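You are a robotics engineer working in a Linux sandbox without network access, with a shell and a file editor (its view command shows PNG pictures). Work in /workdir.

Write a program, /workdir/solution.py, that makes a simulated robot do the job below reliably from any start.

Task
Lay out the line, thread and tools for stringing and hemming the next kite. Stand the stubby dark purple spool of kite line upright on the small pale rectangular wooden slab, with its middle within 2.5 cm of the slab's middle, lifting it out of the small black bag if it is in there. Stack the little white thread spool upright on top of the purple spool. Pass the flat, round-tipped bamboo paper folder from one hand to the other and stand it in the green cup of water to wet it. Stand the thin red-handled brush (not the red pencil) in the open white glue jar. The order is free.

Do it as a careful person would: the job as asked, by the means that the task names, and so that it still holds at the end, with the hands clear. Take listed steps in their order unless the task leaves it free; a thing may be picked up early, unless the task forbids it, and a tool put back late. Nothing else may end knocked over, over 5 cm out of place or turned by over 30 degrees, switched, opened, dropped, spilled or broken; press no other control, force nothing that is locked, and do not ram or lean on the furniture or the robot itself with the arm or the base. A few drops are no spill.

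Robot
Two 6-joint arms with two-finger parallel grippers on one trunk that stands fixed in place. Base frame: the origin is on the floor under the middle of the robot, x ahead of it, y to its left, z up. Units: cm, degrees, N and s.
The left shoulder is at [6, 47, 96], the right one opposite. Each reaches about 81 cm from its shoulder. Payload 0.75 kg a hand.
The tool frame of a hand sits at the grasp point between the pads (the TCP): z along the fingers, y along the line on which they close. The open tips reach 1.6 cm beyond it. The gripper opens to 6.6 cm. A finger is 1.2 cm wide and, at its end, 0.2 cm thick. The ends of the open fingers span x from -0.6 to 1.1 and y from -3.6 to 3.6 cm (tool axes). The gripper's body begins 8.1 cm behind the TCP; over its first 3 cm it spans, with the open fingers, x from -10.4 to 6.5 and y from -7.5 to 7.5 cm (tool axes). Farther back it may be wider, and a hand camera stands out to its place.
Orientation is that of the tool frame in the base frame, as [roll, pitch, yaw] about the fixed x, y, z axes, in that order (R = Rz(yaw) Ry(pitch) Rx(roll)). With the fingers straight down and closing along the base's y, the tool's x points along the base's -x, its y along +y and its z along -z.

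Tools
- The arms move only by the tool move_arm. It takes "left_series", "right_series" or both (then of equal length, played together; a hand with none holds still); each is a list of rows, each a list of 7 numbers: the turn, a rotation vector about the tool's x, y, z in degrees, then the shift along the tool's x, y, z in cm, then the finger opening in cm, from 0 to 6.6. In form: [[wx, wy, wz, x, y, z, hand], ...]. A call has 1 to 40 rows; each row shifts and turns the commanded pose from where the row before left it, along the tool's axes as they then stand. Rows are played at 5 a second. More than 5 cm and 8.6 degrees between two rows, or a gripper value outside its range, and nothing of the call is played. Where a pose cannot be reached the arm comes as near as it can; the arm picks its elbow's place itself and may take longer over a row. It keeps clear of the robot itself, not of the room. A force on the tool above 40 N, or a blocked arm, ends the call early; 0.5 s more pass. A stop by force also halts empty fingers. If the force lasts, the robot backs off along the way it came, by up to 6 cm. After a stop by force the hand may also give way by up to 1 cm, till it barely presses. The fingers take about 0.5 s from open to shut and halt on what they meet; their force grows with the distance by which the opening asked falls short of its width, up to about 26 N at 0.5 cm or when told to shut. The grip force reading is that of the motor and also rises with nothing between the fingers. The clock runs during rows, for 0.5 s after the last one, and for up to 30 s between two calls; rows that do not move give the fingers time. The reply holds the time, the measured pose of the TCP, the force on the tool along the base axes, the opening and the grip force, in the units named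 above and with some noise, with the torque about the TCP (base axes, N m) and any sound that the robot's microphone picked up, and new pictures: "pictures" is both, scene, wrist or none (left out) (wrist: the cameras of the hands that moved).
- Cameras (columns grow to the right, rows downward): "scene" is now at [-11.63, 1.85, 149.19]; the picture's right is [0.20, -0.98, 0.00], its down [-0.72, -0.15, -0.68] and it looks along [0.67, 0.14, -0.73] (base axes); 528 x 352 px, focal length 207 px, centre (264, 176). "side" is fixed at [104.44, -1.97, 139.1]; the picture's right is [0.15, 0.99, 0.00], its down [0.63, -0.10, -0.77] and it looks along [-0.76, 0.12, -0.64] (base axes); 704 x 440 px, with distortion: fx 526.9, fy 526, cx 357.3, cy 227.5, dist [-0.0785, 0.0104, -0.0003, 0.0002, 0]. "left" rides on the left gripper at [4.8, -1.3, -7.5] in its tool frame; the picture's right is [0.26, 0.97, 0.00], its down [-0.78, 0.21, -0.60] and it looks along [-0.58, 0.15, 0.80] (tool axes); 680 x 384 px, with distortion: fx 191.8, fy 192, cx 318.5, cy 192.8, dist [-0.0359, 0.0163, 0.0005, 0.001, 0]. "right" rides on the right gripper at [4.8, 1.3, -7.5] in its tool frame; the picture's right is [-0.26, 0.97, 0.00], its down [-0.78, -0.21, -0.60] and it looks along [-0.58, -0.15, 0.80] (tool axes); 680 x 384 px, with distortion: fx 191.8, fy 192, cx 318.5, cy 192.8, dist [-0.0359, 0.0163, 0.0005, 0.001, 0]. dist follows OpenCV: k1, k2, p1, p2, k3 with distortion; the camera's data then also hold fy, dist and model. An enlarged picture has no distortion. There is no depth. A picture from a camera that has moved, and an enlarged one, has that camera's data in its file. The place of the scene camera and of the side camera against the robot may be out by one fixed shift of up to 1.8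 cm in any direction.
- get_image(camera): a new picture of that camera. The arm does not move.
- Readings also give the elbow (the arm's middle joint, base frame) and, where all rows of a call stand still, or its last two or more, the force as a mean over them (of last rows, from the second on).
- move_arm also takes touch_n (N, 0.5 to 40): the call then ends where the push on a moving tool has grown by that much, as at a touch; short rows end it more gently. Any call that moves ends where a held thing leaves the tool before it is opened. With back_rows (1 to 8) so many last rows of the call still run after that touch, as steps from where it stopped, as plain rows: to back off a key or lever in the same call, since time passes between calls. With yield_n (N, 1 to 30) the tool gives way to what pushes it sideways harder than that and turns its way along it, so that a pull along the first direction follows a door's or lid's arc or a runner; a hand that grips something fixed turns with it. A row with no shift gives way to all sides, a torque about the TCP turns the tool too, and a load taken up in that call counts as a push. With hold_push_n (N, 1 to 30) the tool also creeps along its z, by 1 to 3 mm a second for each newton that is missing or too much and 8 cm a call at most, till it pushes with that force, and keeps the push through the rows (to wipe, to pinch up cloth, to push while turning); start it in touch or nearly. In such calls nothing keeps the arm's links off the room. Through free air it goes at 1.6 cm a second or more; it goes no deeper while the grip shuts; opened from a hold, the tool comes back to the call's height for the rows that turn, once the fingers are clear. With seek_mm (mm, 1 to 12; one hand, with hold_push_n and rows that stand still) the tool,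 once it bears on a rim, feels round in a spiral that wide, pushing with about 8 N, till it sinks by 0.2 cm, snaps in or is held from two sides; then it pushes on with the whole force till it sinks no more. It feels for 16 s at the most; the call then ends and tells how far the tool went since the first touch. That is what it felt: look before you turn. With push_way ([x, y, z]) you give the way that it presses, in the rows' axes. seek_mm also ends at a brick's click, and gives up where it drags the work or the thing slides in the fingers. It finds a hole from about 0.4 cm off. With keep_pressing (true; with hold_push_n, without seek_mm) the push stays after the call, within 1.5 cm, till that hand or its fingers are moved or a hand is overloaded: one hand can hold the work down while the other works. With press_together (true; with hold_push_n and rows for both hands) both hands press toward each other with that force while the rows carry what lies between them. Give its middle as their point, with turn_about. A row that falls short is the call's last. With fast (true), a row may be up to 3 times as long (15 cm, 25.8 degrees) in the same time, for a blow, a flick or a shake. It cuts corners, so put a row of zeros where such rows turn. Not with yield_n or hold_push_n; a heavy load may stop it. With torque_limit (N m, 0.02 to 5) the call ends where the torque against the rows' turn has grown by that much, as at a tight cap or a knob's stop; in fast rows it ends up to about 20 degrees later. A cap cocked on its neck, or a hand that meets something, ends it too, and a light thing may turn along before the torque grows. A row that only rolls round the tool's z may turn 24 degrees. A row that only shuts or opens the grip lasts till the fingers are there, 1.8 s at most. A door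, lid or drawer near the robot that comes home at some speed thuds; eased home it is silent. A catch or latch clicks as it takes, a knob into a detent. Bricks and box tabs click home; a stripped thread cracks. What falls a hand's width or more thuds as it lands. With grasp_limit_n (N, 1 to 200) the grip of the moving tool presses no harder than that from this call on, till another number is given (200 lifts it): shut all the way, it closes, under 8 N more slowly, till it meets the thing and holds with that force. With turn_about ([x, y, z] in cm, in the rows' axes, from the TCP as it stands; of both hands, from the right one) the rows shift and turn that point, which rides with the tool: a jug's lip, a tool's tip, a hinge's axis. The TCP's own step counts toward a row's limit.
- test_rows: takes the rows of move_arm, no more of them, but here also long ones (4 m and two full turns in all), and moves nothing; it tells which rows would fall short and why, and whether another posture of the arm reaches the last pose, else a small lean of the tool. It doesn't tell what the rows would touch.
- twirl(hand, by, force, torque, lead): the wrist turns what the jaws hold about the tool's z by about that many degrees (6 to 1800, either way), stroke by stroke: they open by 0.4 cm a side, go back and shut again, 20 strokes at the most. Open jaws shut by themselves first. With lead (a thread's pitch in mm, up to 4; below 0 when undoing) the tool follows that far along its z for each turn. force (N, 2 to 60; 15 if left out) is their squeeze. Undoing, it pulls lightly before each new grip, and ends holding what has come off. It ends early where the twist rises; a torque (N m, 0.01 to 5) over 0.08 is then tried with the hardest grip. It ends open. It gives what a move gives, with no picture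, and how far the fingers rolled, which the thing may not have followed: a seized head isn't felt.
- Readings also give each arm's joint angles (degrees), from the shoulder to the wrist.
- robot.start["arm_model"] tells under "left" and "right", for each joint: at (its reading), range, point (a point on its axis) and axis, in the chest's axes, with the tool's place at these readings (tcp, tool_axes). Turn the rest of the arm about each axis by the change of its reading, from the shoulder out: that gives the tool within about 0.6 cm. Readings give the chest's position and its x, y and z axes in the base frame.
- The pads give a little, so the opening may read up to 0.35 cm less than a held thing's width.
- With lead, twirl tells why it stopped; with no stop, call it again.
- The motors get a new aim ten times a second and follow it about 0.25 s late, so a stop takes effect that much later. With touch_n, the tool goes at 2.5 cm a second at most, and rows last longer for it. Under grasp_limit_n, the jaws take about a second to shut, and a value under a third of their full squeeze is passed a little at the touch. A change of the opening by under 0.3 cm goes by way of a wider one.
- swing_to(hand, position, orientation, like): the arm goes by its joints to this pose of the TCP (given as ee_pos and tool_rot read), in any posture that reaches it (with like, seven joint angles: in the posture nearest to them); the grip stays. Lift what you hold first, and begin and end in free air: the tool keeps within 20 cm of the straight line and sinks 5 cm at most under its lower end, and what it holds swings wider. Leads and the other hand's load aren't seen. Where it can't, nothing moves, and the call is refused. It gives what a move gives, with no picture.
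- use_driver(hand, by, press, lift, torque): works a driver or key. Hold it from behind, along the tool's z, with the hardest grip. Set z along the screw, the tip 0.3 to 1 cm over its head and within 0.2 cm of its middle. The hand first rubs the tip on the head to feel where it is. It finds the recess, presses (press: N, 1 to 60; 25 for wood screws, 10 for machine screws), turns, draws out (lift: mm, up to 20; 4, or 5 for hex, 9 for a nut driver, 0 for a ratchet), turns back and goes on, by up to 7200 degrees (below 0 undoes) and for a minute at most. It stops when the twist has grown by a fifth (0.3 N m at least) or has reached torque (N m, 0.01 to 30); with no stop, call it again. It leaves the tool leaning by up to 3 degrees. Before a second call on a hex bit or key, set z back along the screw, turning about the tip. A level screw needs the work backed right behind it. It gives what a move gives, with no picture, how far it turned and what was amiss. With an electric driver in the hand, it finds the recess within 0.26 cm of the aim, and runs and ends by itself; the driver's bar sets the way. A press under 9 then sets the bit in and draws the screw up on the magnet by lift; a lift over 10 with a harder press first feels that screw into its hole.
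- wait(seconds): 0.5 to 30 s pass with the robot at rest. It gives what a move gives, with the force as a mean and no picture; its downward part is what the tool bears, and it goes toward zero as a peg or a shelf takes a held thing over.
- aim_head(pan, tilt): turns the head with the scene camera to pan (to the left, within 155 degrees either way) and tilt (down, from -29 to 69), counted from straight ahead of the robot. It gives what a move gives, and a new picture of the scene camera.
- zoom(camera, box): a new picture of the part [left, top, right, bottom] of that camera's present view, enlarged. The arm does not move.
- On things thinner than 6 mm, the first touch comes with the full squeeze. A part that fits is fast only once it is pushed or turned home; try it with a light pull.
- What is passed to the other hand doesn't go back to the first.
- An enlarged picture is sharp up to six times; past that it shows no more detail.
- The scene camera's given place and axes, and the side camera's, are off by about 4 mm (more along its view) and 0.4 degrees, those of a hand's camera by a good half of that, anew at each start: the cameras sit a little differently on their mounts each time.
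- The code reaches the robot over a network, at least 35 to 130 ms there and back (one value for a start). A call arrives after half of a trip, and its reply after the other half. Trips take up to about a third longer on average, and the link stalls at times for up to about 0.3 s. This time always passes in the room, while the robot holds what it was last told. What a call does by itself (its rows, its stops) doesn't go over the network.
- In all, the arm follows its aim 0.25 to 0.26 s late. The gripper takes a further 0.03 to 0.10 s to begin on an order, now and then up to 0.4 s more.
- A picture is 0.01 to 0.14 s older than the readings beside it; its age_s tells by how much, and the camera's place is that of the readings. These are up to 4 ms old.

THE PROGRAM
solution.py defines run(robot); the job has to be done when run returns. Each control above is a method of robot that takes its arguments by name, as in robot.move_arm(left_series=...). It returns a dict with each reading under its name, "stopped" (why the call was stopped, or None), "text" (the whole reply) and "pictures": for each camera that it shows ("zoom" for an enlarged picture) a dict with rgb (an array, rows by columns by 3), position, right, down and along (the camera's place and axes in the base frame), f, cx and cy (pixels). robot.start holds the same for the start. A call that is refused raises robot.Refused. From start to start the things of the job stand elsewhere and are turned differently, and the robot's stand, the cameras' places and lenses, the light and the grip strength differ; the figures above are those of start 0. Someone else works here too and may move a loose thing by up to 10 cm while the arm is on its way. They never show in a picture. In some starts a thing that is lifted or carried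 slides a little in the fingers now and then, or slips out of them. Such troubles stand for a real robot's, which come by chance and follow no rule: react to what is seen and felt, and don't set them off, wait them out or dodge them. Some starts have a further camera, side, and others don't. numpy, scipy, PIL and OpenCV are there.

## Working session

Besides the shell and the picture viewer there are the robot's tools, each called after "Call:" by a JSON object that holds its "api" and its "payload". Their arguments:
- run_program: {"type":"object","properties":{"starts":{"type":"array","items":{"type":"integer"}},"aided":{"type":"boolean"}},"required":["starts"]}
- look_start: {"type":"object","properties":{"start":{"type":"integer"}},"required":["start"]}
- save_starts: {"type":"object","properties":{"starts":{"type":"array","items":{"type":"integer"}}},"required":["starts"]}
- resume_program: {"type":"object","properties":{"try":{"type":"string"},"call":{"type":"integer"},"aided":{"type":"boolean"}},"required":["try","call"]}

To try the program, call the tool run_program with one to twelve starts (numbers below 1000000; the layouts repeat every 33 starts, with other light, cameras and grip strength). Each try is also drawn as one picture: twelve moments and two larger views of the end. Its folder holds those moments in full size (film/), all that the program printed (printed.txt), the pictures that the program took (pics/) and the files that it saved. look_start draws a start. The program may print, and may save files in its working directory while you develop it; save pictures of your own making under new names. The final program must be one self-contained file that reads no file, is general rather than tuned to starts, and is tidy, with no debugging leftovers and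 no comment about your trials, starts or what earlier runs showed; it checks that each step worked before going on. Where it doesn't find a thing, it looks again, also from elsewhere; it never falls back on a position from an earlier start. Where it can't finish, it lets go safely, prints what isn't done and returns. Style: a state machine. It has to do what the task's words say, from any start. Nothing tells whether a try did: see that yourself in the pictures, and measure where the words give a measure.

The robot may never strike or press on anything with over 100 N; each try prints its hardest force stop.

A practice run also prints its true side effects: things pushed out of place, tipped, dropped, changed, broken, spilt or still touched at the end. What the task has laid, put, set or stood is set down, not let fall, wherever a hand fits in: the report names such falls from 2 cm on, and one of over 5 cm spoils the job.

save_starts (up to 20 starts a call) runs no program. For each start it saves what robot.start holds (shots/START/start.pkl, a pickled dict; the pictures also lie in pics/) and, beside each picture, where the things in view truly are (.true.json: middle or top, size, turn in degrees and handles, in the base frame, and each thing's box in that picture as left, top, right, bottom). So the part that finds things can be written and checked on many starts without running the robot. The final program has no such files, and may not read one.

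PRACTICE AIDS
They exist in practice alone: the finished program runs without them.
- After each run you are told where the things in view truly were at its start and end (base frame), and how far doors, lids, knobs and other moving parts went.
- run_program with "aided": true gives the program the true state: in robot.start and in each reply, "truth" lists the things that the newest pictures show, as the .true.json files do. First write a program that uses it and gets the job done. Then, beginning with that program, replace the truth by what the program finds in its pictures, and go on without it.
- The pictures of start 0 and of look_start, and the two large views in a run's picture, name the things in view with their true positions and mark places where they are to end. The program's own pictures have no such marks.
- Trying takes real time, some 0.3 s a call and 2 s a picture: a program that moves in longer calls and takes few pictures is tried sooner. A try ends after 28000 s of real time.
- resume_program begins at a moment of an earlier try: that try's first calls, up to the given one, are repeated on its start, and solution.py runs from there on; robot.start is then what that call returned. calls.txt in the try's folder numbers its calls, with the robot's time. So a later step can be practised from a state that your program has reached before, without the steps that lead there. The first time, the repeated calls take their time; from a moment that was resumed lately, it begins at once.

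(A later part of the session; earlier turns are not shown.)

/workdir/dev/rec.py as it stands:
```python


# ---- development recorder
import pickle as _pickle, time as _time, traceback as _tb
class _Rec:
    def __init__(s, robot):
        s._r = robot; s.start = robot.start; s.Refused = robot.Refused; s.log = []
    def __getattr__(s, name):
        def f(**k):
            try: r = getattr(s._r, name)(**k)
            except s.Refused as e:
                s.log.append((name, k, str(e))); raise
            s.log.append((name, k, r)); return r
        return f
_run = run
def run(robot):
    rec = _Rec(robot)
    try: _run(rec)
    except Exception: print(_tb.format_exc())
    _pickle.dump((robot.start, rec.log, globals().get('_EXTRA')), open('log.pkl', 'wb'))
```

```bash
cd /workdir && ls && cat build.sh && wc -l src/* && cat src/10_geometry* src/20_arm*
```

```text
build.sh
dev
pics
runs
shots
solution.py
src
start0
#!/bin/sh
cd /workdir
if [ "$1" = final ]; then cat src/*.py > solution.py; else cat src/*.py dev/trace.py dev/rec.py > solution.py; fi
python3 -m py_compile solution.py && rm -rf __pycache__ && wc -l solution.py
  122 src/10_geometry.py
  147 src/20_arm.py
  270 src/30_view.py
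  161 src/40_rig.py
  273 src/50_things.py
  185 src/60_plan.py
  332 src/70_job.py
 1490 total
"""Lays out the line, thread, paper folder and glue brush for the next kite.

Lengths are in cm and angles in radians, unless a name or a comment says degrees.
Everything is placed in one frame, that of the table as the scene camera sees it. Each hand
finds its own true pose in that frame by matching the wood grain in its camera's pictures.
"""
import itertools
from dataclasses import dataclass
from enum import Enum, auto
from functools import cached_property

import cv2
import numpy as np
from scipy import ndimage
from scipy.spatial import ConvexHull
from scipy.spatial.transform import Rotation

SIDES = ("left", "right")
X, Y, Z = np.eye(3)
DEG = np.pi / 180
TABLE = 71.8  # height given to the table top; the hands learn where that is for them


# ---------------------------------------------------------------- geometry

def rot(vector):
    """Rotation matrices from rotation vectors."""
    vector = np.array(vector, float)
    flat = Rotation.from_rotvec(vector.reshape(-1, 3)).as_matrix()
    return flat.reshape(vector.shape[:-1] + (3, 3))


def about(axis, angle):
    return rot(np.asarray(angle, float)[..., None] * axis)


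def rotvec(matrix):
    return Rotation.from_matrix(matrix).as_rotvec()


def pose(turn=np.eye(3), place=(0, 0, 0)):
    """4 x 4 poses; either part may be a stack."""
    turn, place = np.asarray(turn), np.asarray(place)
    out = np.zeros(np.broadcast_shapes(turn.shape[:-2], place.shape[:-1]) + (4, 4))
    out[..., :3, :3], out[..., :3, 3], out[..., 3, 3] = turn, place, 1
    return out


def inv(poses):
    return np.linalg.inv(poses)


def apply(poses, points):
    return np.asarray(points) @ poses[..., :3, :3].swapaxes(-1, -2) + poses[..., None, :3, 3]


def shifted(poses, by):
    return pose(place=by) @ poses


def difference(a, b):
    """Shift and rotation vector that lead from pose b to pose a."""
    return np.r_[a[:3, 3] - b[:3, 3], rotvec(a[:3, :3] @ b[:3, :3].T)]


def length(vectors):
    return np.linalg.norm(vectors, axis=-1)


def unit(vectors):
    return vectors / np.maximum(length(vectors), 1e-9)[..., None]


def bearing(vectors):
    return np.arctan2(vectors[..., 1], vectors[..., 0])


def level(angle):
    """Horizontal unit vectors at these bearings."""
    angle = np.asarray(angle, float)
    return np.stack([np.cos(angle), np.sin(angle), np.zeros_like(angle)], -1)


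def combinations(*choices):
    """One flat array for each list of choices; together they run through all combinations."""
    return [a.ravel() for a in np.meshgrid(*choices, indexing="ij")]


def lattice(xs, ys, zs):
    return np.stack(combinations(xs, ys, zs), -1).astype(float)


def circle(step):
    """Angles all round, this many degrees apart."""
    return np.arange(0, 360, step) * DEG


def filled(corners, spacing=1.5):
    """Points about this far apart throughout a convex body, its edges included."""
    corners = corners[::len(corners) // 40 + 1]
    a, b = np.triu_indices(len(corners))
    points = np.linspace(corners[a], corners[b], 24).reshape(-1, 3)
    points = points[np.argsort(-length(points - corners.mean(0)))]
    return points[np.unique(np.floor(points / spacing), axis=0, return_index=True)[1]]


def hand_turn(heading, tilt):
    """Tool axes with level jaws and the fingers tilted from straight down toward the heading."""
    return about(Z, heading) @ about(Y, -np.asarray(tilt)) @ np.diag([-1.0, 1.0, -1.0])


def climb(score, spread, rounds=6, tries=160):
    """Maximises a vectorised score near zero by a random search that narrows."""
    dice = np.random.default_rng(0)
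    best, spread = np.zeros(len(spread)), np.array(spread, float)
    for _ in range(rounds):
        trial = best + dice.normal(size=(tries, len(best))) * spread
        trial[0] = best
        best, spread = trial[np.argmax(score(trial))], spread * 0.55
    return best


# ---------------------------------------------------------------- arms

OPEN = 6.6
FINGERTIP = 1.6  # how far the tips reach beyond the TCP
PAD_MIDDLE = 0.3  # tool x of the pads' middle line


def hand_parts(opening):
    """Corners of the convex pieces of a hand, in its tool frame: two fingers, two knuckles, the body."""
    wedge = np.array([[-0.15, 0, 1.6], [0.9, 0, 1.6], [-0.15, 0.1, 1.6], [0.9, 0.1, 1.6],
                      [-1.25, 0, -5.2], [2.0, 0, -5.2], [-0.9, 2.8, -3], [1.6, 2.8, -3]])
    knuckle = np.vstack([lattice([-1, 1.9], [1.6, 4], [-3.1]), lattice([-1.4, 2.2], [0, 4.6], [-4.8, -7])])
    fingers = [(part + [0, opening / 2, 0]) * [1, sign, 1] for part in (wedge, knuckle) for sign in (-1, 1)]
    return fingers + [lattice([-3.5, 3.5], [-7.5, 7.5], [-7.5, -11]),
                      lattice([-10.4, 6.5], [-3.2, 3.2], [-7.5, -13]),
                      lattice([-3.5, 3.5], [-3.5, 3.5], [-11, -23])]


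class Arm:
    """Kinematics of one arm, with what has been learnt of its errors and its friction.

    The angles are waist, shoulder, elbow, forearm roll, wrist pitch and wrist roll; all are
    zero with the arm stretched level along x.
    """

    AXES = (Z, Y, Y, X, Y, X)
    TOOL = about(Y, 90 * DEG)
    # Joint offsets, sag of four joints, tool shift and turn, table shift, turn and scale.
    ERROR_SPREAD = np.r_[np.array([0.8, 0.6, 0.7, 2.2, 1.5, 3, 0.6, 0.3, 0.3, 0.4]) * DEG,
                         [0.1] * 3, [0.3 * DEG] * 3, [1.5] * 3, [0.4 * DEG] * 3, 0.007]
    DRIFT = np.r_[[0.06 * DEG] * 6, [0] * 17]
    PICTURE_SPREAD = np.r_[[0.03] * 3, [0.12 * DEG] * 3]

    def __init__(self, start, side):
        self.side = side
        model, joints = start["arm_model"][side], [0, 1, 3, 4, 5, 6]
        chest = pose(np.array(start["chest axes"]).T, start["chest position"])
        chain = apply(chest, [model["point"][i] for i in (1, 3, 5)] + [model["tcp"]])
        self.shoulder, self.links = chain[0], length(np.diff(chain, axis=0))
        self.errors = np.zeros(len(self.ERROR_SPREAD))
        self.doubt = np.diag(self.ERROR_SPREAD ** 2)
        # How far the command leads each joint while that turns backward and forward.
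        self.lead = np.array([[-0.2, -1.85, -0.6, -0.25, -0.35, -0.25], [0.2, -0.25, 0.25, 0.25, 0.3, 0.25]]) * DEG
        self.read(start)
        self.command, self.aim_known, self.jaws = self.angles, False, OPEN
        self.camera = inv(self.reading) @ camera_pose(start["pictures"][side])

        axes = np.array(model["axis"])[joints] @ chest[:3, :3].T
        sense = np.sign([a @ t @ b for a, t, b in zip(axes, self.link_turns(self.angles), self.AXES)])
        travel = (np.array(model["range"]) - np.array(model["at"])[:, None])[joints] * DEG
        self.limits = np.sort(self.angles[:, None] + sense[:, None] * travel).T
        self.limits[0, [2, 4]] = 10 * DEG, 15 * DEG  # off the straight elbow and wrist
        self.limits[:, 3] = -130 * DEG, 130 * DEG

    def read(self, reply):
        turn = Rotation.from_euler("xyz", reply[self.side + "_tool_rot"], degrees=True)
        self.reading = pose(turn.as_matrix(), reply[self.side + "_ee_pos"])
        self.angles = self.ideal_angles(self.reading)
        self.opening = reply[self.side + "_gripper_width"]

    def link_turns(self, angles):
        turns = [about(axis, angles[..., i]) for i, axis in enumerate(self.AXES)]
        return list(itertools.accumulate(turns, np.matmul))

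    def skeleton(self, angles):
        """Elbow, wrist and tool pose of the arm as built."""
        turns = self.link_turns(angles)
        elbow = self.shoulder + turns[1][..., 0] * self.links[0]
        wrist = elbow + turns[2][..., 0] * self.links[1]
        return elbow, wrist, pose(turns[5] @ self.TOOL, wrist + turns[5][..., 0] * self.links[2])

    def ideal_angles(self, poses):
        upper, fore, hand = self.links
        reach = poses[..., :3, 3] - hand * poses[..., :3, 2] - self.shoulder
        elbow = np.arccos(np.clip((length(reach) ** 2 - upper ** 2 - fore ** 2) / (2 * upper * fore), -1, 1))
        shoulder = (-np.arctan2(reach[..., 2], length(reach[..., :2]))
                    - np.arctan2(fore * np.sin(elbow), upper + fore * np.cos(elbow)))
        forearm = about(Z, bearing(reach)) @ about(Y, shoulder + elbow)
        m = forearm.swapaxes(-1, -2) @ poses[..., :3, :3] @ self.TOOL.T
        return np.stack([bearing(reach), shoulder, elbow, np.arctan2(m[..., 1, 0], -m[..., 2, 0]),
                         np.arccos(np.clip(m[..., 0, 0], -1, 1)), np.arctan2(m[..., 0, 1], m[..., 0, 2])], -1)

    @staticmethod
    def joint_errors(angles, errors):
        _, shoulder, elbow, roll, pitch, _ = np.moveaxis(angles, -1, 0)
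        fore, zero = shoulder + elbow, np.zeros_like(roll)
        load = np.stack([zero, (np.cos(shoulder) + np.cos(fore)) * 0.7, np.cos(fore),
                         np.cos(fore) * np.sin(roll) * np.sin(pitch),
                         np.cos(fore) * np.cos(roll) * np.cos(pitch) - np.sin(fore) * np.sin(pitch), zero], -1)
        return errors[:6] + load * np.r_[0, errors[6:10], 0]

    def true_pose(self, angles, errors=None):
        """Where the tool really is when the joints read these angles."""
        e = self.errors if errors is None else errors
        tool = self.skeleton(angles + self.joint_errors(angles, e))[2] @ pose(rot(e[13:16]), e[10:13])
        tool[..., :3, 3] = (tool[..., :3, 3] - self.shoulder) * (1 + e[22])
        return pose(rot(e[19:22]), self.shoulder + e[16:19]) @ tool

    def angles_for(self, poses):
        """What the joints must read for the tool to really be at these poses."""
        e = self.errors
        tool = inv(pose(rot(e[19:22]), self.shoulder + e[16:19])) @ poses
        tool[..., :3, 3] = tool[..., :3, 3] / (1 + e[22]) + self.shoulder
        angles = self.ideal_angles(tool @ inv(pose(rot(e[13:16]), e[10:13])))
        return angles - self.joint_errors(angles - e[:6], e)

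    @property
    def pose(self):
        return self.true_pose(self.angles)

    def slack(self, poses):
        """Degrees left to the nearest joint limit; below zero where a pose is out of reach."""
        angles = self.angles_for(poses)
        return np.minimum(angles - self.limits[0], self.limits[1] - angles).min(-1) / DEG

    def learn(self, camera, covariance):
        """Kalman update of the errors from a measured pose of the hand's camera; odd ones count less."""
        def predict(errors):
            return self.true_pose(self.angles, errors) @ self.camera

        expected = predict(self.errors)
        slope = np.array([difference(predict(self.errors + step), expected)
                          for step in np.eye(len(self.errors)) * 1e-4]).T / 1e-4
        doubt = self.doubt + np.diag(self.DRIFT ** 2)
        noise = covariance + np.diag(self.PICTURE_SPREAD ** 2)
        surprise, spread = difference(camera, expected), slope @ doubt @ slope.T + noise
        oddness = max(1, surprise @ inv(spread) @ surprise / 15)
        gain = doubt @ slope.T @ inv(spread + (oddness ** 2 - 1) * covariance)
        self.errors = self.errors + gain @ surprise
        self.doubt = doubt - gain @ slope @ doubt

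    def commands_along(self, angles):
        """Joint commands that lead the wanted angles by as much as friction holds them back."""
        lead, commands = self.command - self.angles, []
        for before, after in zip([self.angles, *angles], angles):
            lead = np.clip(lead + 10 * (after - before), *self.lead)
            commands.append(after + lead)
        return np.array(commands)

    def learn_friction(self, wanted, moved):
        """Adapts the leads of the joints that were still being dragged when a move ended."""
        for way, sign in enumerate((-1, 1)):
            dragged = np.isclose(self.command - wanted, self.lead[way]) & (moved * sign > 0.1 * DEG)
            self.lead[way] += dragged * np.clip(0.5 * (wanted - self.angles), -0.25 * DEG, 0.25 * DEG)
        self.lead = np.sort(np.clip(self.lead, -2.5 * DEG, 1.5 * DEG), axis=0)
```

```bash
cd /workdir && cat src/30_view* src/40_rig*
```

```text
# ---------------------------------------------------------------- pictures

# From red, green and blue to brightness, red over blue, and green over both.
OPPONENT = np.float32([[1 / 3, 1 / 3, 1 / 3], [1, 0, -1], [-0.5, 1, -0.5]]).T

# Colours as boxes (lowest, highest) of those three, in logarithms and counted from the table's.
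COLOURS = {
    "wood": ((-0.55, -0.24, -0.09), (0.55, 0.24, 0.09)),
    "plain wood": ((-0.6, -0.16, -0.035), (0.6, 0.16, 0.035)),
    "pale": ((0.1, -0.36, 0.01), (3, 0.3, 0.2)),
    "white": ((-0.25, -0.7, -0.045), (3, -0.22, 0.05)),
    "light": ((0.2, -0.75, -0.06), (3, 0.1, 0.2)),
    "green": ((-0.6, -3, 0.08), (3, -0.6, 1)),
    "red": ((-0.9, 0.15, -1), (1.4, 3, -0.1)),
    "purple": ((-1.6, -0.7, -0.6), (1.2, 0, -0.065)),
    "mauve": ((-1.4, -0.85, -0.6), (3, -0.1, -0.015)),
    "grey": ((-4, -0.8, -0.075), (0.35, -0.2, 0.05)),
    "black": ((-4, -0.7, -0.075), (-0.3, -0.12, 0.05)),
}
COLOUR_FADE = np.float32([0.25, 0.12, 0.04])


def blur(image, sigma):
    return cv2.GaussianBlur(image, (0, 0), sigma)


def sample(image, pixels, outside=0):
    """Values of an image at any array of (column, row) places."""
    flat = pixels.reshape(-1, 2).astype(np.float32)
    padded = np.pad(flat, ((0, 1024 - len(flat) % 1024), (0, 0))).reshape(-1, 1024, 2)
    values = cv2.remap(image, padded, None, cv2.INTER_LINEAR, borderValue=outside)
    return values.reshape(-1, *image.shape[2:])[:len(flat)].reshape(pixels.shape[:-1] + image.shape[2:])


def disc(radius):
    return cv2.getStructuringElement(cv2.MORPH_ELLIPSE, (2 * round(radius) + 1,) * 2)


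def erode(mask, radius):
    return cv2.erode(np.uint8(mask), disc(radius)) > 0


def dilate(mask, radius):
    return cv2.dilate(np.uint8(mask), disc(radius)) > 0


def likeness(colour, name):
    """From 0 to 1: how well colours, counted from the table's, fit a named one."""
    low, high = np.float32(COLOURS[name])
    depth = np.minimum(colour - low, high - colour) / COLOUR_FADE
    return np.clip(np.minimum(np.minimum(depth[..., 0], depth[..., 1]), depth[..., 2]) + 0.5, 0, 1)


def stitch(images, axis):
    """Joins neighbouring pictures, evening out their exposures at the seams."""
    whole = np.float32(images[0])
    for image in map(np.float32, images[1:]):
        gain = np.median((whole.take(-1, axis) + 1) / (image.take(0, axis) + 1), 0)
        whole = np.concatenate([whole, image * gain], axis)
    return whole


def camera_pose(picture):
    axes = np.array([picture["right"], picture["down"], picture["along"]]).T
    return pose(Rotation.from_matrix(axes).as_matrix(), picture["position"])


class View:
    """A picture, the camera that took it, and the part of it that the robot leaves clear."""

    def __init__(self, picture, camera):
        self.rgb, self.pose = picture["rgb"], camera
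        self.focal = np.float32([picture["f"], picture.get("fy", picture["f"])])
        self.centre = np.float32([picture["cx"], picture["cy"]]) - 0.5
        self.distortion = picture.get("dist")
        self.clear = np.ones(self.rgb.shape[:2], np.float32)
        self.wood = None
        self.masks, self.softened = {}, {}

    @cached_property
    def colour(self):
        return blur(np.log(self.rgb.astype(np.float32) + 6) @ OPPONENT, 0.8)

    @cached_property
    def tone(self):
        """The picture on a scale on which light and dark edges count about alike."""
        return blur(np.sqrt(self.rgb.astype(np.float32)) @ OPPONENT * np.float32([1, 1.5, 2.5]), 0.8)

    @cached_property
    def sharp_edges(self):
        """Cosine and sine of twice each edge's direction, scaled by how plain the edge is."""
        gx, gy = [cv2.Scharr(self.tone, -1, dx, 1 - dx, scale=1 / 32) for dx in (1, 0)]
        xx, yy, xy = [product @ np.ones(3, np.float32) for product in (gx * gx, gy * gy, gx * gy)]
        return np.dstack([yy - xx, -2 * xy]) * (self.clear / (blur(xx + yy, 2) + 0.01))[..., None]

    def edges(self, softness):
        """The edges, spread over about this many pixels."""
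        softness = round(softness)
        if softness and softness not in self.softened:
            self.softened[softness] = blur(self.sharp_edges, softness) * float(np.hypot(1, softness / 1.3))
        return self.softened.get(softness, self.sharp_edges)

    def mask(self, name):
        if name not in self.masks:
            self.masks[name] = likeness(self.colour - self.wood, name)
        return self.masks[name]

    def project(self, points, camera=None):
        camera = np.float32(self.pose if camera is None else camera)
        x, y, depth = camera[:3, :3].T @ np.float32(points).reshape(-1, 3).T + inv(camera)[:3, 3:]
        depth = np.maximum(depth, 1e-3)
        x, y = np.clip(x / depth, -4, 4), np.clip(y / depth, -4, 4)
        if self.distortion is not None:
            k1, k2, p1, p2 = map(float, self.distortion[:4])
            r2 = x * x + y * y
            gain = 1 + k1 * r2 + k2 * r2 * r2 + 2 * p1 * y + 2 * p2 * x
            x, y = x * gain + p2 * r2, y * gain + p1 * r2
        pixels = [value * focal + centre for value, focal, centre in zip((x, y), self.focal, self.centre)]
        return np.stack(pixels, -1).reshape(np.shape(points)[:-1] + (2,))

    def pixel_size(self, point):
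        return float(length(point - self.pose[:3, 3]) / self.focal[0])

    def cover(self, corners):
        """Marks what a convex body hides."""
        local = apply(inv(self.pose), corners)
        if local[:, 2].max() > 1:
            pixels = local[:, :2] / np.maximum(local[:, 2:], 0.3) * self.focal + self.centre
            hull = cv2.convexHull(np.int32(pixels))
            cv2.fillConvexPoly(self.clear, hull, 0)
            cv2.polylines(self.clear, [hull], True, 0, 5)


def mount_error(views):
    """How far a hand's camera sits off its given place, from the outline of the open fingers.

    The views are posed in the tool frame.
    """
    points, tangents = [], []
    for mirror in ([1, 1, 1], [1, -1, 1]):
        front, back = np.array([0.9, 3.3, 1.58]), np.array([-0.13, 3.3, 1.58])
        for start, run, count in ((front, back - front, 10), (back, [-0.65, 0, -4], 20),
                                  (front - 0.03 * Y, [0.465, 1.83, -3], 20)):
            points.append((start + np.outer(np.linspace(0.08, 0.92, count), run)) * mirror)
            tangents.append(np.tile(unit(np.multiply(run, mirror)), (count, 1)))
    points, tangents = np.vstack(points), np.vstack(tangents)
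    along = views[0].project(points + 0.05 * tangents) - views[0].project(points)
    across = unit(along[:, ::-1] * [1, -1])

    def contrast(errors, gap):
        pixels = views[0].project(points - errors[:, None])
        steps = [sample(v.tone, pixels + gap * across) - sample(v.tone, pixels - gap * across) for v in views]
        return np.sqrt(length(np.array(steps))).mean((0, 2))

    rough = climb(lambda e: contrast(e, 2.5), [0.22, 0.18, 0.3], rounds=2, tries=1500)
    return rough + climb(lambda e: contrast(rough + e, 1), [0.05, 0.05, 0.1], rounds=7)


class TableMap:
    """The table top's extent and wood grain, against which the hands' cameras are located."""

    CORNER, SIZE = np.array([14.0, -50.0]), np.array([68.0, 112.0])
    LEVELS = ((0.4, 0.4, 1.6), (0.2, 0.18, 0.9))  # cell, finest and coarsest grain

    def __init__(self, view):
        self.layers = []
        for stage, (cell, _, _) in enumerate(self.LEVELS):
            xs, ys = [np.arange(low, low + size, cell) for low, size in zip(self.CORNER, self.SIZE)]
            points = np.float32(lattice(xs, ys, [TABLE])).reshape(len(xs), len(ys), 3)
            pixels = view.project(points)
            colour = sample(blur(view.colour, cell * 5), pixels)
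            middle = (np.abs(points[..., :2] - self.CORNER - self.SIZE / 2) < self.SIZE / 4).all(-1)
            loose, plain = [likeness(colour - np.median(colour[middle], 0), name) * sample(view.clear, pixels) > 0.5
                            for name in ("wood", "plain wood")]
            patches = ndimage.label(erode(plain, 0.8 / cell))[0]
            large = dilate((patches > 0) & (np.bincount(patches.ravel())[patches] * cell ** 2 > 40), 0.8 / cell)
            wood = erode(loose, 0.6 / cell) & large
            self.layers.append((points, self.grain(colour, wood, stage), wood))
            if stage == 0:
                outline = cv2.boxPoints(cv2.minAreaRect(np.int32(np.argwhere(large)[:, ::-1])))
                self.top = dilate(cv2.fillConvexPoly(np.zeros(wood.shape, np.uint8), np.int32(outline), 1), 1)
                self.points, self.bare, self.roomy = points, points[wood], points[erode(large, 3.5 / cell)]

    def colour_in(self, view):
        """The table's colour in a view; None if it shows too little of it."""
        pixels = view.project(self.bare)
        colours = sample(view.colour, pixels)[sample(view.clear, pixels) > 0.99]
        colours = colours[colours[:, 1] > 0.15]
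        return np.median(colours, 0) if len(colours) > 80 else None

    def grain(self, colour, wood, stage):
        cell, fine, coarse = self.LEVELS[stage]
        weight = np.float32(wood)

        def smooth(image, size):
            return blur(image * weight, size / cell) / (blur(weight, size / cell) + 1e-4)

        band = smooth(colour[..., 0], fine) - smooth(colour[..., 0], coarse)
        return band / np.sqrt(smooth(band * band, 1.5 * coarse) + 0.015 ** 2) * weight

    def window(self, camera, stage):
        """The part of the map that a hand's camera sees in useful detail."""
        cell, radius = self.LEVELS[stage][0], min(40, 10 + 1.5 * (camera[2, 3] - TABLE))
        middle = np.clip(camera[:2, 3] + camera[:2, 2] * radius * 0.5 - self.CORNER, 0, self.SIZE)
        low, high = np.int32(np.maximum(middle - radius, 0) / cell), np.int32((middle + radius) / cell)
        return [layer[low[0]:high[0], low[1]:high[1]] for layer in self.layers[stage]]

    def rectify(self, view, camera, points, stage):
        """The grain that a view shows at these table points, where it does, and how sharply."""
        cell, pixels = self.LEVELS[stage][0], view.project(points, camera)
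        rays = points - np.float32(camera[:3, 3])
        footprint = (rays * rays).sum(-1) / np.abs(rays[..., 2]) / view.focal[0]
        colour = sample(view.colour, pixels)
        wood = likeness(blur(colour, 0.8) - view.wood, "wood") * sample(view.clear, pixels) > 0.5
        wood = erode(wood & (footprint < 0.7), 0.4 / cell)
        return self.grain(colour, wood, stage), wood, rays, 1 / (1 + (footprint / 0.3) ** 2)

    def search(self, view, turns, reach):
        """The likeliest camera poses among these turns, each shifted to where it fits best."""
        cell, camera = self.LEVELS[0][0], view.pose
        points, known, _ = self.window(camera, 0)
        seen, _, rays, weight = self.rectify(view, camera, points, 0)
        seen, pad, size = np.float32(seen * weight), int(reach / cell), seen.shape[::-1]
        known = np.pad(known, pad)
        marks = np.float32([[0.3, 0.3], [0.7, 0.3], [0.7, 0.7], [0.3, 0.7]]) * np.float32(size)
        sights = rays[0, 0] + np.c_[marks[:, ::-1] * cell, np.zeros(4)]
        found = []
        for turn in rot(turns):
            turned = sights @ turn.T
            landed = (turned * (sights[:, 2:] / turned[:, 2:]) - rays[0, 0])[:, 1::-1] / cell
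            warped = cv2.warpPerspective(seen, cv2.getPerspectiveTransform(marks, np.float32(landed)), size)
            match = cv2.matchTemplate(known, warped, cv2.TM_CCORR) / (np.linalg.norm(warped) + 1e-6)
            shift = (np.array(np.unravel_index(match.argmax(), match.shape)) - pad) * cell
            found.append((match.max(), pose(turn @ camera[:3, :3], camera[:3, 3] + np.r_[shift, 0])))
        return [camera for _, camera in sorted(found, key=lambda entry: -entry[0])[:4]]

    def align(self, view, camera, stage):
        """Gauss-Newton fit of a camera's pose. Gives the correlation, pose and covariance."""
        cell = self.LEVELS[stage][0]
        points, known, mapped = self.window(camera, stage)
        for _ in range(20):
            seen, wood, rays, weight = self.rectify(view, camera, points, stage)
            use = erode(wood & mapped, 1)
            if weight[use].sum() * cell ** 2 < 25:
                return 0, camera, None
            gx, gy = [slope[use] for slope in np.gradient((seen + known) / 2, cell)]
            a, b, rays, weight = seen[use], known[use], rays[use], weight[use]
            pull = np.stack([gx, gy, -(gx * rays[:, 0] + gy * rays[:, 1]) / rays[:, 2]], 1)
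            slope, trust = np.float64(np.hstack([pull, np.cross(rays, pull)])), weight / (1 + (a - b) ** 2)
            normal = slope.T @ (slope * trust[:, None]) + np.diag([5] * 3 + [2000] * 3)
            step = 1.4 * np.linalg.solve(normal, slope.T @ (trust * (a - b)))
            camera = pose(rot(step[3:]) @ camera[:3, :3], camera[:3, 3] + step[:3])
            if length(step[:3]) + 20 * length(step[3:]) < 0.08 * cell:
                break
        match = (weight * a * b).sum() / np.sqrt((weight * a * a).sum() * (weight * b * b).sum())
        return match, camera, inv(normal) * 1.5 * max(0.1, 1 - match) / cell ** 2

    def locate(self, view):
        """The true pose of a hand's camera and its covariance; None where the grain won't tell."""
        steps = np.arange(-6, 7, 3) * DEG
        for turns, reach in ((np.zeros((1, 3)), 2), (lattice(steps, steps, np.arange(-9, 10, 3) * DEG), 5)):
            for guess in self.search(view, turns, reach):
                match, camera, _ = self.align(view, guess, 0)
                if match > 0.55:
                    match, camera, covariance = self.align(view, camera, 1)
                    if match > 0.5:
                        return camera, covariance
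        return None


# ---------------------------------------------------------------- the robot

class Setback(Exception):
    """A step did not work out; the job looks afresh and tries again."""


def between(arm, start, end):
    """Poses on a straight line, turned as the joints would turn the tool on their own way."""
    a, b = arm.angles_for(start), arm.angles_for(end)
    count = int(max(length(end[:3, 3] - start[:3, 3]) / 1.5, np.abs(b - a).max() / (5 * DEG))) + 2
    share = np.linspace(0, 1, count)[1:, None]
    poses = arm.true_pose(a + share * (b - a))
    poses[:, :3, 3] = start[:3, 3] + share * (end[:3, 3] - start[:3, 3])
    return poses


def route(arm, stops):
    """The poses from where the hand is through all the stops."""
    stops = [arm.pose, *stops]
    return np.concatenate([between(arm, a, b) for a, b in zip(stops, stops[1:])])


class Rig:
    """Moves the arms and takes the pictures."""

    WORKPLACE = np.array([43.0, 5.0, TABLE])

    def __init__(self, robot):
        self.robot = robot
        self.arms = {side: Arm(robot.start, side) for side in SIDES}
        self.head = robot.start["pictures"]["scene"]
        self.head_error = np.zeros(3)
        self.table = None
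        self.wood = {}

    def call(self, control, **arguments):
        try:
            reply = getattr(self.robot, control)(**arguments)
        except self.robot.Refused as refusal:
            raise Setback(f"{control} was refused: {refusal}") from refusal
        if "left_ee_pos" in reply:
            for arm in self.arms.values():
                arm.read(reply)
        return reply

    def swing(self, arm, target):
        """Goes to a pose by an absolute order, after which the commanded pose is known."""
        angles = arm.angles_for(target)
        aim = arm.skeleton(angles)[2]
        turn = Rotation.from_matrix(aim[:3, :3]).as_euler("xyz", degrees=True)
        reply = self.call("swing_to", hand=arm.side, position=aim[:3, 3].tolist(), orientation=turn.tolist())
        self.finish(arm, angles, reply)

    def finish(self, arm, command, reply):
        arm.aim_known = not reply["stopped"]
        arm.command = command if arm.aim_known else arm.angles
        if reply["stopped"]:
            raise Setback(f"the {arm.side} arm was stopped: {reply['stopped']}")

    def play(self, arm, commands, openings):
        """Plays joint commands as rows of move_arm."""
        for first in range(0, len(commands), 40):
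            part = commands[first:first + 40]
            aims = arm.skeleton(np.vstack([arm.command, part]))[2]
            steps = inv(aims[:-1]) @ aims[1:]
            rows = np.c_[rotvec(steps[:, :3, :3]) / DEG, steps[:, :3, 3], openings[first:first + 40]]
            arm.jaws, known = rows[-1, 6], arm.aim_known
            self.finish(arm, part[-1], self.call("move_arm", **{arm.side + "_series": rows.round(5).tolist()}))
            arm.aim_known = known

    def move(self, arm, stops, speed=18.0, opening=None, touching=False):
        """Moves smoothly through the stops, at up to about this many cm a second."""
        path = np.concatenate([[arm.pose], route(arm, stops)])
        angles, steps = arm.angles_for(path), inv(path[:-1]) @ path[1:]
        turning = min(7.0, 1.5 + speed * 0.4) * DEG
        rows = np.max([length(steps[:, :3, 3]) / (speed / 5), length(rotvec(steps[:, :3, :3])) / turning,
                       np.abs(np.diff(angles, axis=0)).max(1) / (1.3 * turning)], 0)
        due = np.r_[0, np.cumsum(rows + 1e-6)]
        count = np.arange(int(np.ceil(due[-1] + 1.8)))
        pace = np.minimum(1, np.minimum((count + 1) / 2, (count[::-1] + 0.7) / 3))
        times = np.r_[np.cumsum(pace) / pace.sum(), 1] * due[-1]
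        wanted = np.stack([np.interp(times, due, joint) for joint in angles.T], 1)
        before = arm.angles
        self.play(arm, arm.commands_along(wanted), np.full(len(wanted), arm.jaws if opening is None else opening))
        if arm.aim_known and not touching:
            arm.learn_friction(wanted[-1], arm.angles - before)

    def settle(self, arm, target, within=0.12):
        """Nudges the hand till it is on the target; gives how far off it stays."""
        for _ in range(2):
            if within < length(arm.pose[:3, 3] - target[:3, 3]) < 1.2:
                self.move(arm, [target], speed=3)
        return length(arm.pose[:3, 3] - target[:3, 3])

    def grip(self, arm, *openings):
        """Sets the jaws to each opening in turn while the arm stands still."""
        self.play(arm, np.tile(arm.command, (len(openings), 1)), np.clip(openings, 0, OPEN))

    def map_table(self):
        """Turns the head to the table and maps that; gives the view from which it did."""
        sight = self.WORKPLACE - self.head["position"]
        tilt = np.arctan2(-sight[2], length(sight[:2])) / DEG
        self.head = self.call("aim_head", pan=0.0, tilt=float(tilt))["pictures"]["scene"]
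        view = self.scene_view()
        self.table = TableMap(view)
        return self.prepare(view, "scene")

    def lower_head(self, view, by):
        """Corrects the scene camera's height above the table, which sets the map's scale."""
        self.head_error = by * Z
        view.pose = shifted(view.pose, -by * Z)
        self.table = TableMap(view)

    def find_mount(self, arm):
        pictures = self.hand_picture(arm), self.robot.start["pictures"][arm.side]
        arm.camera = shifted(arm.camera, mount_error([View(picture, arm.camera) for picture in pictures]))

    def prepare(self, view, camera):
        """Marks what the arms hide in a view and finds the table's colour in it."""
        for arm in self.arms.values():
            parts = hand_parts(arm.opening)
            for part in parts[:4] if camera == arm.side else parts:
                view.cover(apply(arm.pose, part))
            if camera != arm.side:
                elbow, wrist, _ = arm.skeleton(arm.angles)
                girth = lattice(*[[-3.5, 3.5]] * 3)
                view.cover(np.vstack([arm.shoulder + girth, elbow + girth]))
                view.cover(np.vstack([elbow + girth, wrist + girth]))
        if self.table:
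            wood = self.table.colour_in(view)
            view.wood = self.wood[camera] = self.wood.get(camera, self.wood.get("scene")) if wood is None else wood
        return view

    def scene_view(self, point=WORKPLACE, tiles=2, focal=850):
        """An enlarged picture from the scene camera, put together from tiles x tiles zooms."""
        size = np.array(self.head["rgb"].shape[1::-1])
        span = np.round(size / np.gcd(*size) * np.ceil(np.gcd(*size) * self.head["f"] / focal))
        middle = View(self.head, camera_pose(self.head)).project(point + self.head_error)
        corner = np.clip(np.round(middle - span * tiles / 2), 0, size - span * tiles)

        def tile(column, row):
            low = corner + span * [column, row]
            return self.call("zoom", camera="scene", box=[int(v) for v in (*low, *(low + span))])["pictures"]["zoom"]

        grid = [[tile(column, row) for column in range(tiles)] for row in range(tiles)]
        picture = dict(grid[0][0], rgb=stitch([stitch([t["rgb"] for t in row], 1) for row in grid], 0))
        return self.prepare(View(picture, shifted(camera_pose(picture), -self.head_error)), "scene")

    def hand_picture(self, arm):
        return self.call("get_image", camera=arm.side)["pictures"][arm.side]

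    def hand_view(self, arm):
        """A picture from a hand's camera, by which the arm also learns where it really is."""
        view = self.prepare(View(self.hand_picture(arm), arm.pose @ arm.camera), arm.side)
        located = self.table.locate(view)
        if located:
            arm.learn(*located)
            view.pose = arm.pose @ arm.camera
        return view
```

```bash
cd /workdir && cat src/50_things*
```

```text
# ---------------------------------------------------------------- the things

class Edge:
    """The outline of one convex part of a thing in one view, less what nearer parts hide."""

    def __init__(self, view, at, part, nearer):
        corners, self.colour, weight = part
        self.view, self.pixel = view, view.pixel_size(at[:3, 3])
        pixels = view.project(apply(at, corners))
        order = cv2.convexHull(pixels, returnPoints=False)[:, 0]
        self.hull, loop = pixels[order], corners[np.r_[order, order[0]]]
        run = np.r_[0, np.cumsum(length(np.diff(loop, axis=0)))]
        count = int(np.clip(run[-1] * 2, 10, 44))
        marks = (np.arange(count) + 0.5) * run[-1] / count
        points, ahead = [np.stack([np.interp(marks + step, run, c) for c in loop.T], 1) for step in (-0.03, 0.03)]
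        shown = [all(cv2.pointPolygonTest(edge.hull, pixel.tolist(), True) < -1 for edge in nearer)
                 for pixel in view.project(apply(at, points))]
        self.points, self.ahead = np.float32(points[shown]), np.float32(ahead[shown])
        breadth = 2 * cv2.contourArea(self.hull) / (cv2.arcLength(self.hull, True) + 1e-6) * self.pixel
        self.weight = weight * np.clip(breadth / 0.4, 0.01, 1) * run[-1] / count / max(self.pixel, 0.06)

    def evidence(self, poses, softness):
        """For each pose: how much of the outline the view confirms, and how much it could show."""
        pixels, ahead = [self.view.project(apply(np.float32(poses), p)) for p in (self.points, self.ahead)]
        along = np.moveaxis(ahead - pixels, -1, 0)
        x, y = along / (np.hypot(*along) + 1e-6)
        edges = sample(self.view.edges(softness / self.pixel), pixels)
        seen = np.tanh(np.maximum(edges[..., 0] * (x * x - y * y) + edges[..., 1] * 2 * x * y, -0.3))
        inward = np.stack([-y, x], -1) * max(2, 0.8 * softness / self.pixel)
        if self.colour:
            inside, outside = sample(self.view.mask(self.colour), np.array([pixels + inward, pixels - inward]))
            seen = (seen - 0.6 * outside * np.clip(1 - 2 * seen, 0, 1)) * (0.2 + 0.8 * inside)
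        clear = sample(self.view.clear, pixels) * (1 - 0.8 * sample(self.view.mask("black"), pixels + inward))
        return self.weight * np.array([(seen * clear).sum(-1), clear.sum(-1)])


class Shape:
    """Convex parts, each as (corners, colour, weight), that can be fitted to pictures."""

    def __init__(self, parts):
        self.parts = parts
        self.corners = np.vstack([corners for corners, _, _ in parts])
        self.half = np.abs(self.corners).max(0)

    def matcher(self, views, at):
        """A function that tells, from 0 to 1, how well poses near this one fit the views."""
        edges, whole = [], 0
        for view in views:
            nearer = []
            for part in sorted(self.parts, key=lambda part: view.pixel_size(apply(at, part[0]).mean(0))):
                nearer.append(Edge(view, at, part, nearer))
            edges += [edge for edge in nearer if len(edge.points)]
            whole = max(whole, sum(edge.weight * len(edge.points) for edge in nearer))

        def match(poses, softness=0, credit=0):
            confirmed, shown = sum(edge.evidence(poses, softness) for edge in edges)
            hidden = 0.35 * np.maximum(whole - shown, 0)
            return (confirmed + credit * hidden) / (shown + hidden)

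        return match

    def fit(self, views, guess, spread, pivot=None, softness=0.2):
        """The best match near a guess, and its pose. The spread is along and about the pivot's axes."""
        pivot = pose(place=guess[:3, 3]) if pivot is None else pivot
        match, best = self.matcher(views, guess), np.zeros(6)

        def moved(steps):
            return pivot @ pose(rot((steps * spread)[..., 3:]), (steps * spread)[..., :3]) @ inv(pivot) @ guess

        for soft, reach, rounds in ((softness, 1, 3), (0, 0.3, 4)):
            best = best + climb(lambda e: match(moved(best + e), soft) - 0.004 * ((best + e) ** 2).sum(-1),
                                reach * (np.array(spread) > 0), rounds)
        return float(match(moved(best))), moved(best)

    def best_of(self, views, stacks, spread, sifting=1):
        """The best fit from among stacks of similar poses, which the first few views sift."""
        trials, guesses = [], []
        for poses in filter(len, stacks):
            scores = self.matcher(views[:sifting], poses[len(poses) // 2])(poses, 0.25)
            trials += [(scores[i], poses[i]) for i in np.argsort(-scores)[:60]]
        for _, trial in sorted(trials, key=lambda entry: -entry[0])[:400]:
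            if len(guesses) < 5 and all(length((trial - guess)[:3, 2:].T).sum() > 1.3 for guess in guesses):
                guesses.append(trial)
        return best_fit(self.fit(views, guess, spread) for guess in guesses)


def best_fit(fits):
    return max(fits, key=lambda fit: fit[0], default=(0, None))


class Thing(Shape):
    """A thing of the job. Its frame is at its middle, with z up when it stands.

    Each way in which it can rest is given as its turns, and as (point, colour) pairs that a
    place must show to be worth trying. A match under `least` does not count as finding it.
    """

    def __init__(self, name, least, parts, rests):
        super().__init__(parts)
        self.name, self.least, self.rests = name, least, rests
        self.body = filled(self.corners)
        self.width = 2 * self.corners[self.corners[:, 2] > 0, 1].max()
        self.is_stick = self.half[2] > 5 * self.half[1]
        self.sliding = [0.3, 0.3, 0, 0, 0, 0.3 / self.half.max()]
        self.pose, self.seen = None, False

    @property
    def place(self):
        return self.pose[:3, 3]

    @property
    def top(self):
        return self.place + Z * self.half[2]

    @property
    def stands(self):
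        return abs(self.pose[2, 2]) > 0.6

    def resting(self, view, ground):
        """Stacks of poses in which it might rest on these points, by the colours in a view."""
        for turns, probes in self.rests:
            for turn in turns:
                places = ground - Z * (self.corners @ turn[2]).min()
                for point, colour in probes:
                    places = places[sample(view.mask(colour), view.project(places + turn @ point)) > 0.2]
                yield pose(turn, places)

    def leaning(self, vessel):
        """Stacks of poses in which it might lean on a vessel's rim from within."""
        for toward, spin in zip(*combinations(circle(30), circle(30)[:6])):
            veer, lean, inset = combinations(np.arange(-12, 13, 6) * DEG, np.arange(14, 43, 4) * DEG, [0.5, 1, 1.5])
            turns = rot(level(toward + veer + 90 * DEG) * lean[:, None]) @ about(Z, spin)
            yield self.sunk(vessel, turns, vessel.half[0] - inset, 0.5)

    def sunk(self, vessel, turns, offset, foot):
        """Poses that cross a vessel's mouth this far off its middle, with the foot this high."""
        axis = turns[..., 2]
        inside = (2 * vessel.half[2] - foot) / axis[:, 2:]
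        return pose(turns, vessel.top + level(bearing(axis)) * offset[:, None] + axis * (self.half[2] - inside))

    def upper_end(self):
        """The part that shows above a vessel."""
        return Shape([(np.maximum(corners, [-9, -9, 2.5]), colour, weight)
                      for corners, colour, weight in self.parts if corners[:, 2].max() > 2.5])


def turned(*profile):
    """Corners of a round body, from its (radius, z) pairs."""
    return np.vstack([level(circle(9)) * radius + Z * z for radius, z in profile])


def lying(headings):
    return about(Z, headings) @ about(Y, 90 * DEG)


def spool(name, least, flange, waist, hole, height, colour, end_colour):
    parts = [(turned((waist, -height / 2), (waist, height / 2)), colour, 0.7)]
    for end in (-height / 2, height / 2):
        parts += [(turned((flange, end)), end_colour, 1), (turned((hole, end * 1.001)), None, 1.4)]
    return Thing(name, least, parts, [([np.eye(3)], [(0.6 * flange * X + height / 2 * Z, end_colour)]),
                                      (lying(circle(12)[:15]), [(-waist * X, colour)])])


def make_things():
    slab = Thing("slab", 0.55,
                 [(lattice([-5.5, 5.5], [-8, 8], [0.45]), "pale", 1), (lattice([-5.5, 5.5], [-8, 8], [-0.45]), None, 0.3)],
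                 [(about(Z, circle(8)), [(4 * X + 6 * Y, "pale"), (-4 * X, "pale")])])
    cup = Thing("cup", 0.35,
                [(turned((3.1, -4.25), (3.85, 4.25)), "green", 1), (turned((3.8, 4.25)), "green", 1)],
                [([np.eye(3)], [(-3 * Z, "green")])])
    jar = Thing("glue jar", 0.38,
                [(turned((3.0, -4.6), (3.38, -4.2), (3.38, 2.0), (2.8, 3.0)), "light", 1),
                 (turned((2.8, 4.55)), "light", 0.6), (turned((2.4, 4.6)), None, 0.6)],
                [([np.eye(3)], [(0 * Z, "light")])])
    purple = spool("purple spool", 0.25, 2.1, 1.85, 0.8, 4.0, "purple", "mauve")
    white = spool("white spool", 0.42, 1.4, 1.25, 0.33, 4.3, "white", "white")
    flank = np.array([[0, 1.05, 7.45], [0, 1.05, -5.7], [0, 0.8, -6.6], [0, 0.3, -7.4]])
    folder = Thing("paper folder", 0.54,
                   [(np.vstack([flank, flank * [1, -1, 1]]) + X * face, "pale", 1) for face in (-0.33, 0.33)],
                   [(lying(circle(5)), [(5 * Z, "pale"), (-5 * Z, "pale")])])
    head = np.vstack([lattice([-0.3, 0.3], [-0.5, 0.5], [-4.7]), lattice([-0.2, 0.2], [-0.62, 0.62], [-8.65])])
    brush = Thing("brush", 0.35,
                  [(turned((0.35, -4.7), (0.28, 8.65)), "red", 1), (head, "light", 1.5)],
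                  [(lying(circle(5)), [(along * Z, "red")]) for along in (-3, 5)])
    return slab, cup, jar, purple, white, folder, brush


class Bench:
    """Where the things on the table were last seen."""

    def __init__(self, rig):
        self.rig = rig
        self.things = make_things()
        self.slab, self.cup, self.jar, self.purple, self.white, self.folder, self.brush = self.things
        self.vessels = {self.folder: self.cup, self.brush: self.jar}
        self.bag = None

    def support(self, points, border=0.0):
        """The height of the table or the slab at these points."""
        if self.slab.pose is None:
            return np.full(len(points), TABLE)
        over = (np.abs(apply(inv(self.slab.pose), points)) < self.slab.half + border)[:, :2].all(-1)
        return np.where(over, self.slab.top[2], TABLE)

    def ground(self, thing, reach):
        """The points on which a thing may rest, within some reach of where it was."""
        points = self.rig.table.points[self.rig.table.top]
        if thing is not self.slab:
            points[:, 2] = self.support(points)
        if thing is self.white and self.purple.seen and self.purple.stands:
            points = np.vstack([points, self.purple.top + lattice(*[np.arange(-1.6, 1.7, 0.4)] * 2, [0])])
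        return points if thing.pose is None else points[length((points - thing.place)[:, :2]) < reach]

    def sightings(self, thing, views, reach):
        """Fits of a thing, the likeliest first: where it was, in its vessel, at rest anywhere."""
        if thing.pose is not None and not (thing.is_stick and thing.stands):
            yield thing.fit(views, thing.pose, thing.sliding)
        vessel = self.vessels.get(thing)
        for view in views:
            yield thing.best_of(sorted(views, key=lambda other: other is not view),
                                thing.resting(view, self.ground(thing, reach)), thing.sliding)
            if view is views[0] and vessel and vessel.seen:
                match, at = thing.upper_end().best_of(views, thing.leaning(vessel), [0.2] * 3 + [0.03, 0.03, 0.1], 3)
                yield match + thing.least - 0.35, at

    def locate(self, thing, views, reach=np.inf, margin=0.0):
        """Finds a thing in the views; tells whether they show it."""
        best = 0, None
        for sighting in self.sightings(thing, views, reach):
            best = best_fit([best, sighting])
            if best[0] > thing.least + 0.2:
                break
        if best[1] is not None and len(views) > 1 and best[0] < 0.7:
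            propped = thing.fit(views, best[1], [0.3, 0.3, 0.3] + [0.25 / thing.half.max()] * 3)
            best = propped if propped[0] > best[0] + 0.12 else best
        if best[0] > thing.least + margin:
            thing.pose = best[1]
        return best[0] > thing.least + margin

    def review(self, views, needed, held):
        """Finds the needed thing anew, and any other that has left its place; tells if one has."""
        moved = False
        for thing in self.things:
            if thing is held or not thing.seen or thing.is_stick and thing.stands:
                continue
            before = thing.pose
            if thing is needed:
                if not self.locate(thing, views, reach=13):
                    raise Setback(f"the {thing.name} is no longer in sight")
            elif thing.matcher(views, before)(before, 0.15, credit=1) < thing.least - 0.05:
                self.locate(thing, views, reach=13, margin=0.12)
            moved |= length(thing.place - before[:3, 3]) > 0.8 or thing.pose[:3, 2] @ before[:3, 2] < 0.98
        return moved

    def locate_bag(self, view):
        """The bag is the densest dark grey patch on the table."""
        table = self.rig.table
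        density = blur(sample(view.mask("grey") * view.clear, view.project(table.points + 2 * Z)) * table.top, 10)
        self.bag = table.points.reshape(-1, 3)[density.argmax()] if density.max() > 0.35 else None

    def obstacles(self, ignored=None):
        """Points to keep the hands off: the things, the bag and the robot's own stand."""
        points = [apply(thing.pose, thing.body) for thing in self.things
                  if thing.pose is not None and thing is not ignored]
        if self.bag is not None and ignored is not self.purple:
            points.append(self.bag + turned((5.5, 2), (5.5, 4.5), (3, 4.5))[::2])
        for arm in self.rig.arms.values():
            stand = [lattice([18.5], np.linspace(0, 1.2, 24) * arm.shoulder[1], [83.5]),
                     arm.shoulder + turned((9, -9), (8, -4), (8, 1))[::3]]
            points.append(np.vstack(stand) + arm.errors[16:19])
        return np.vstack(points)
```

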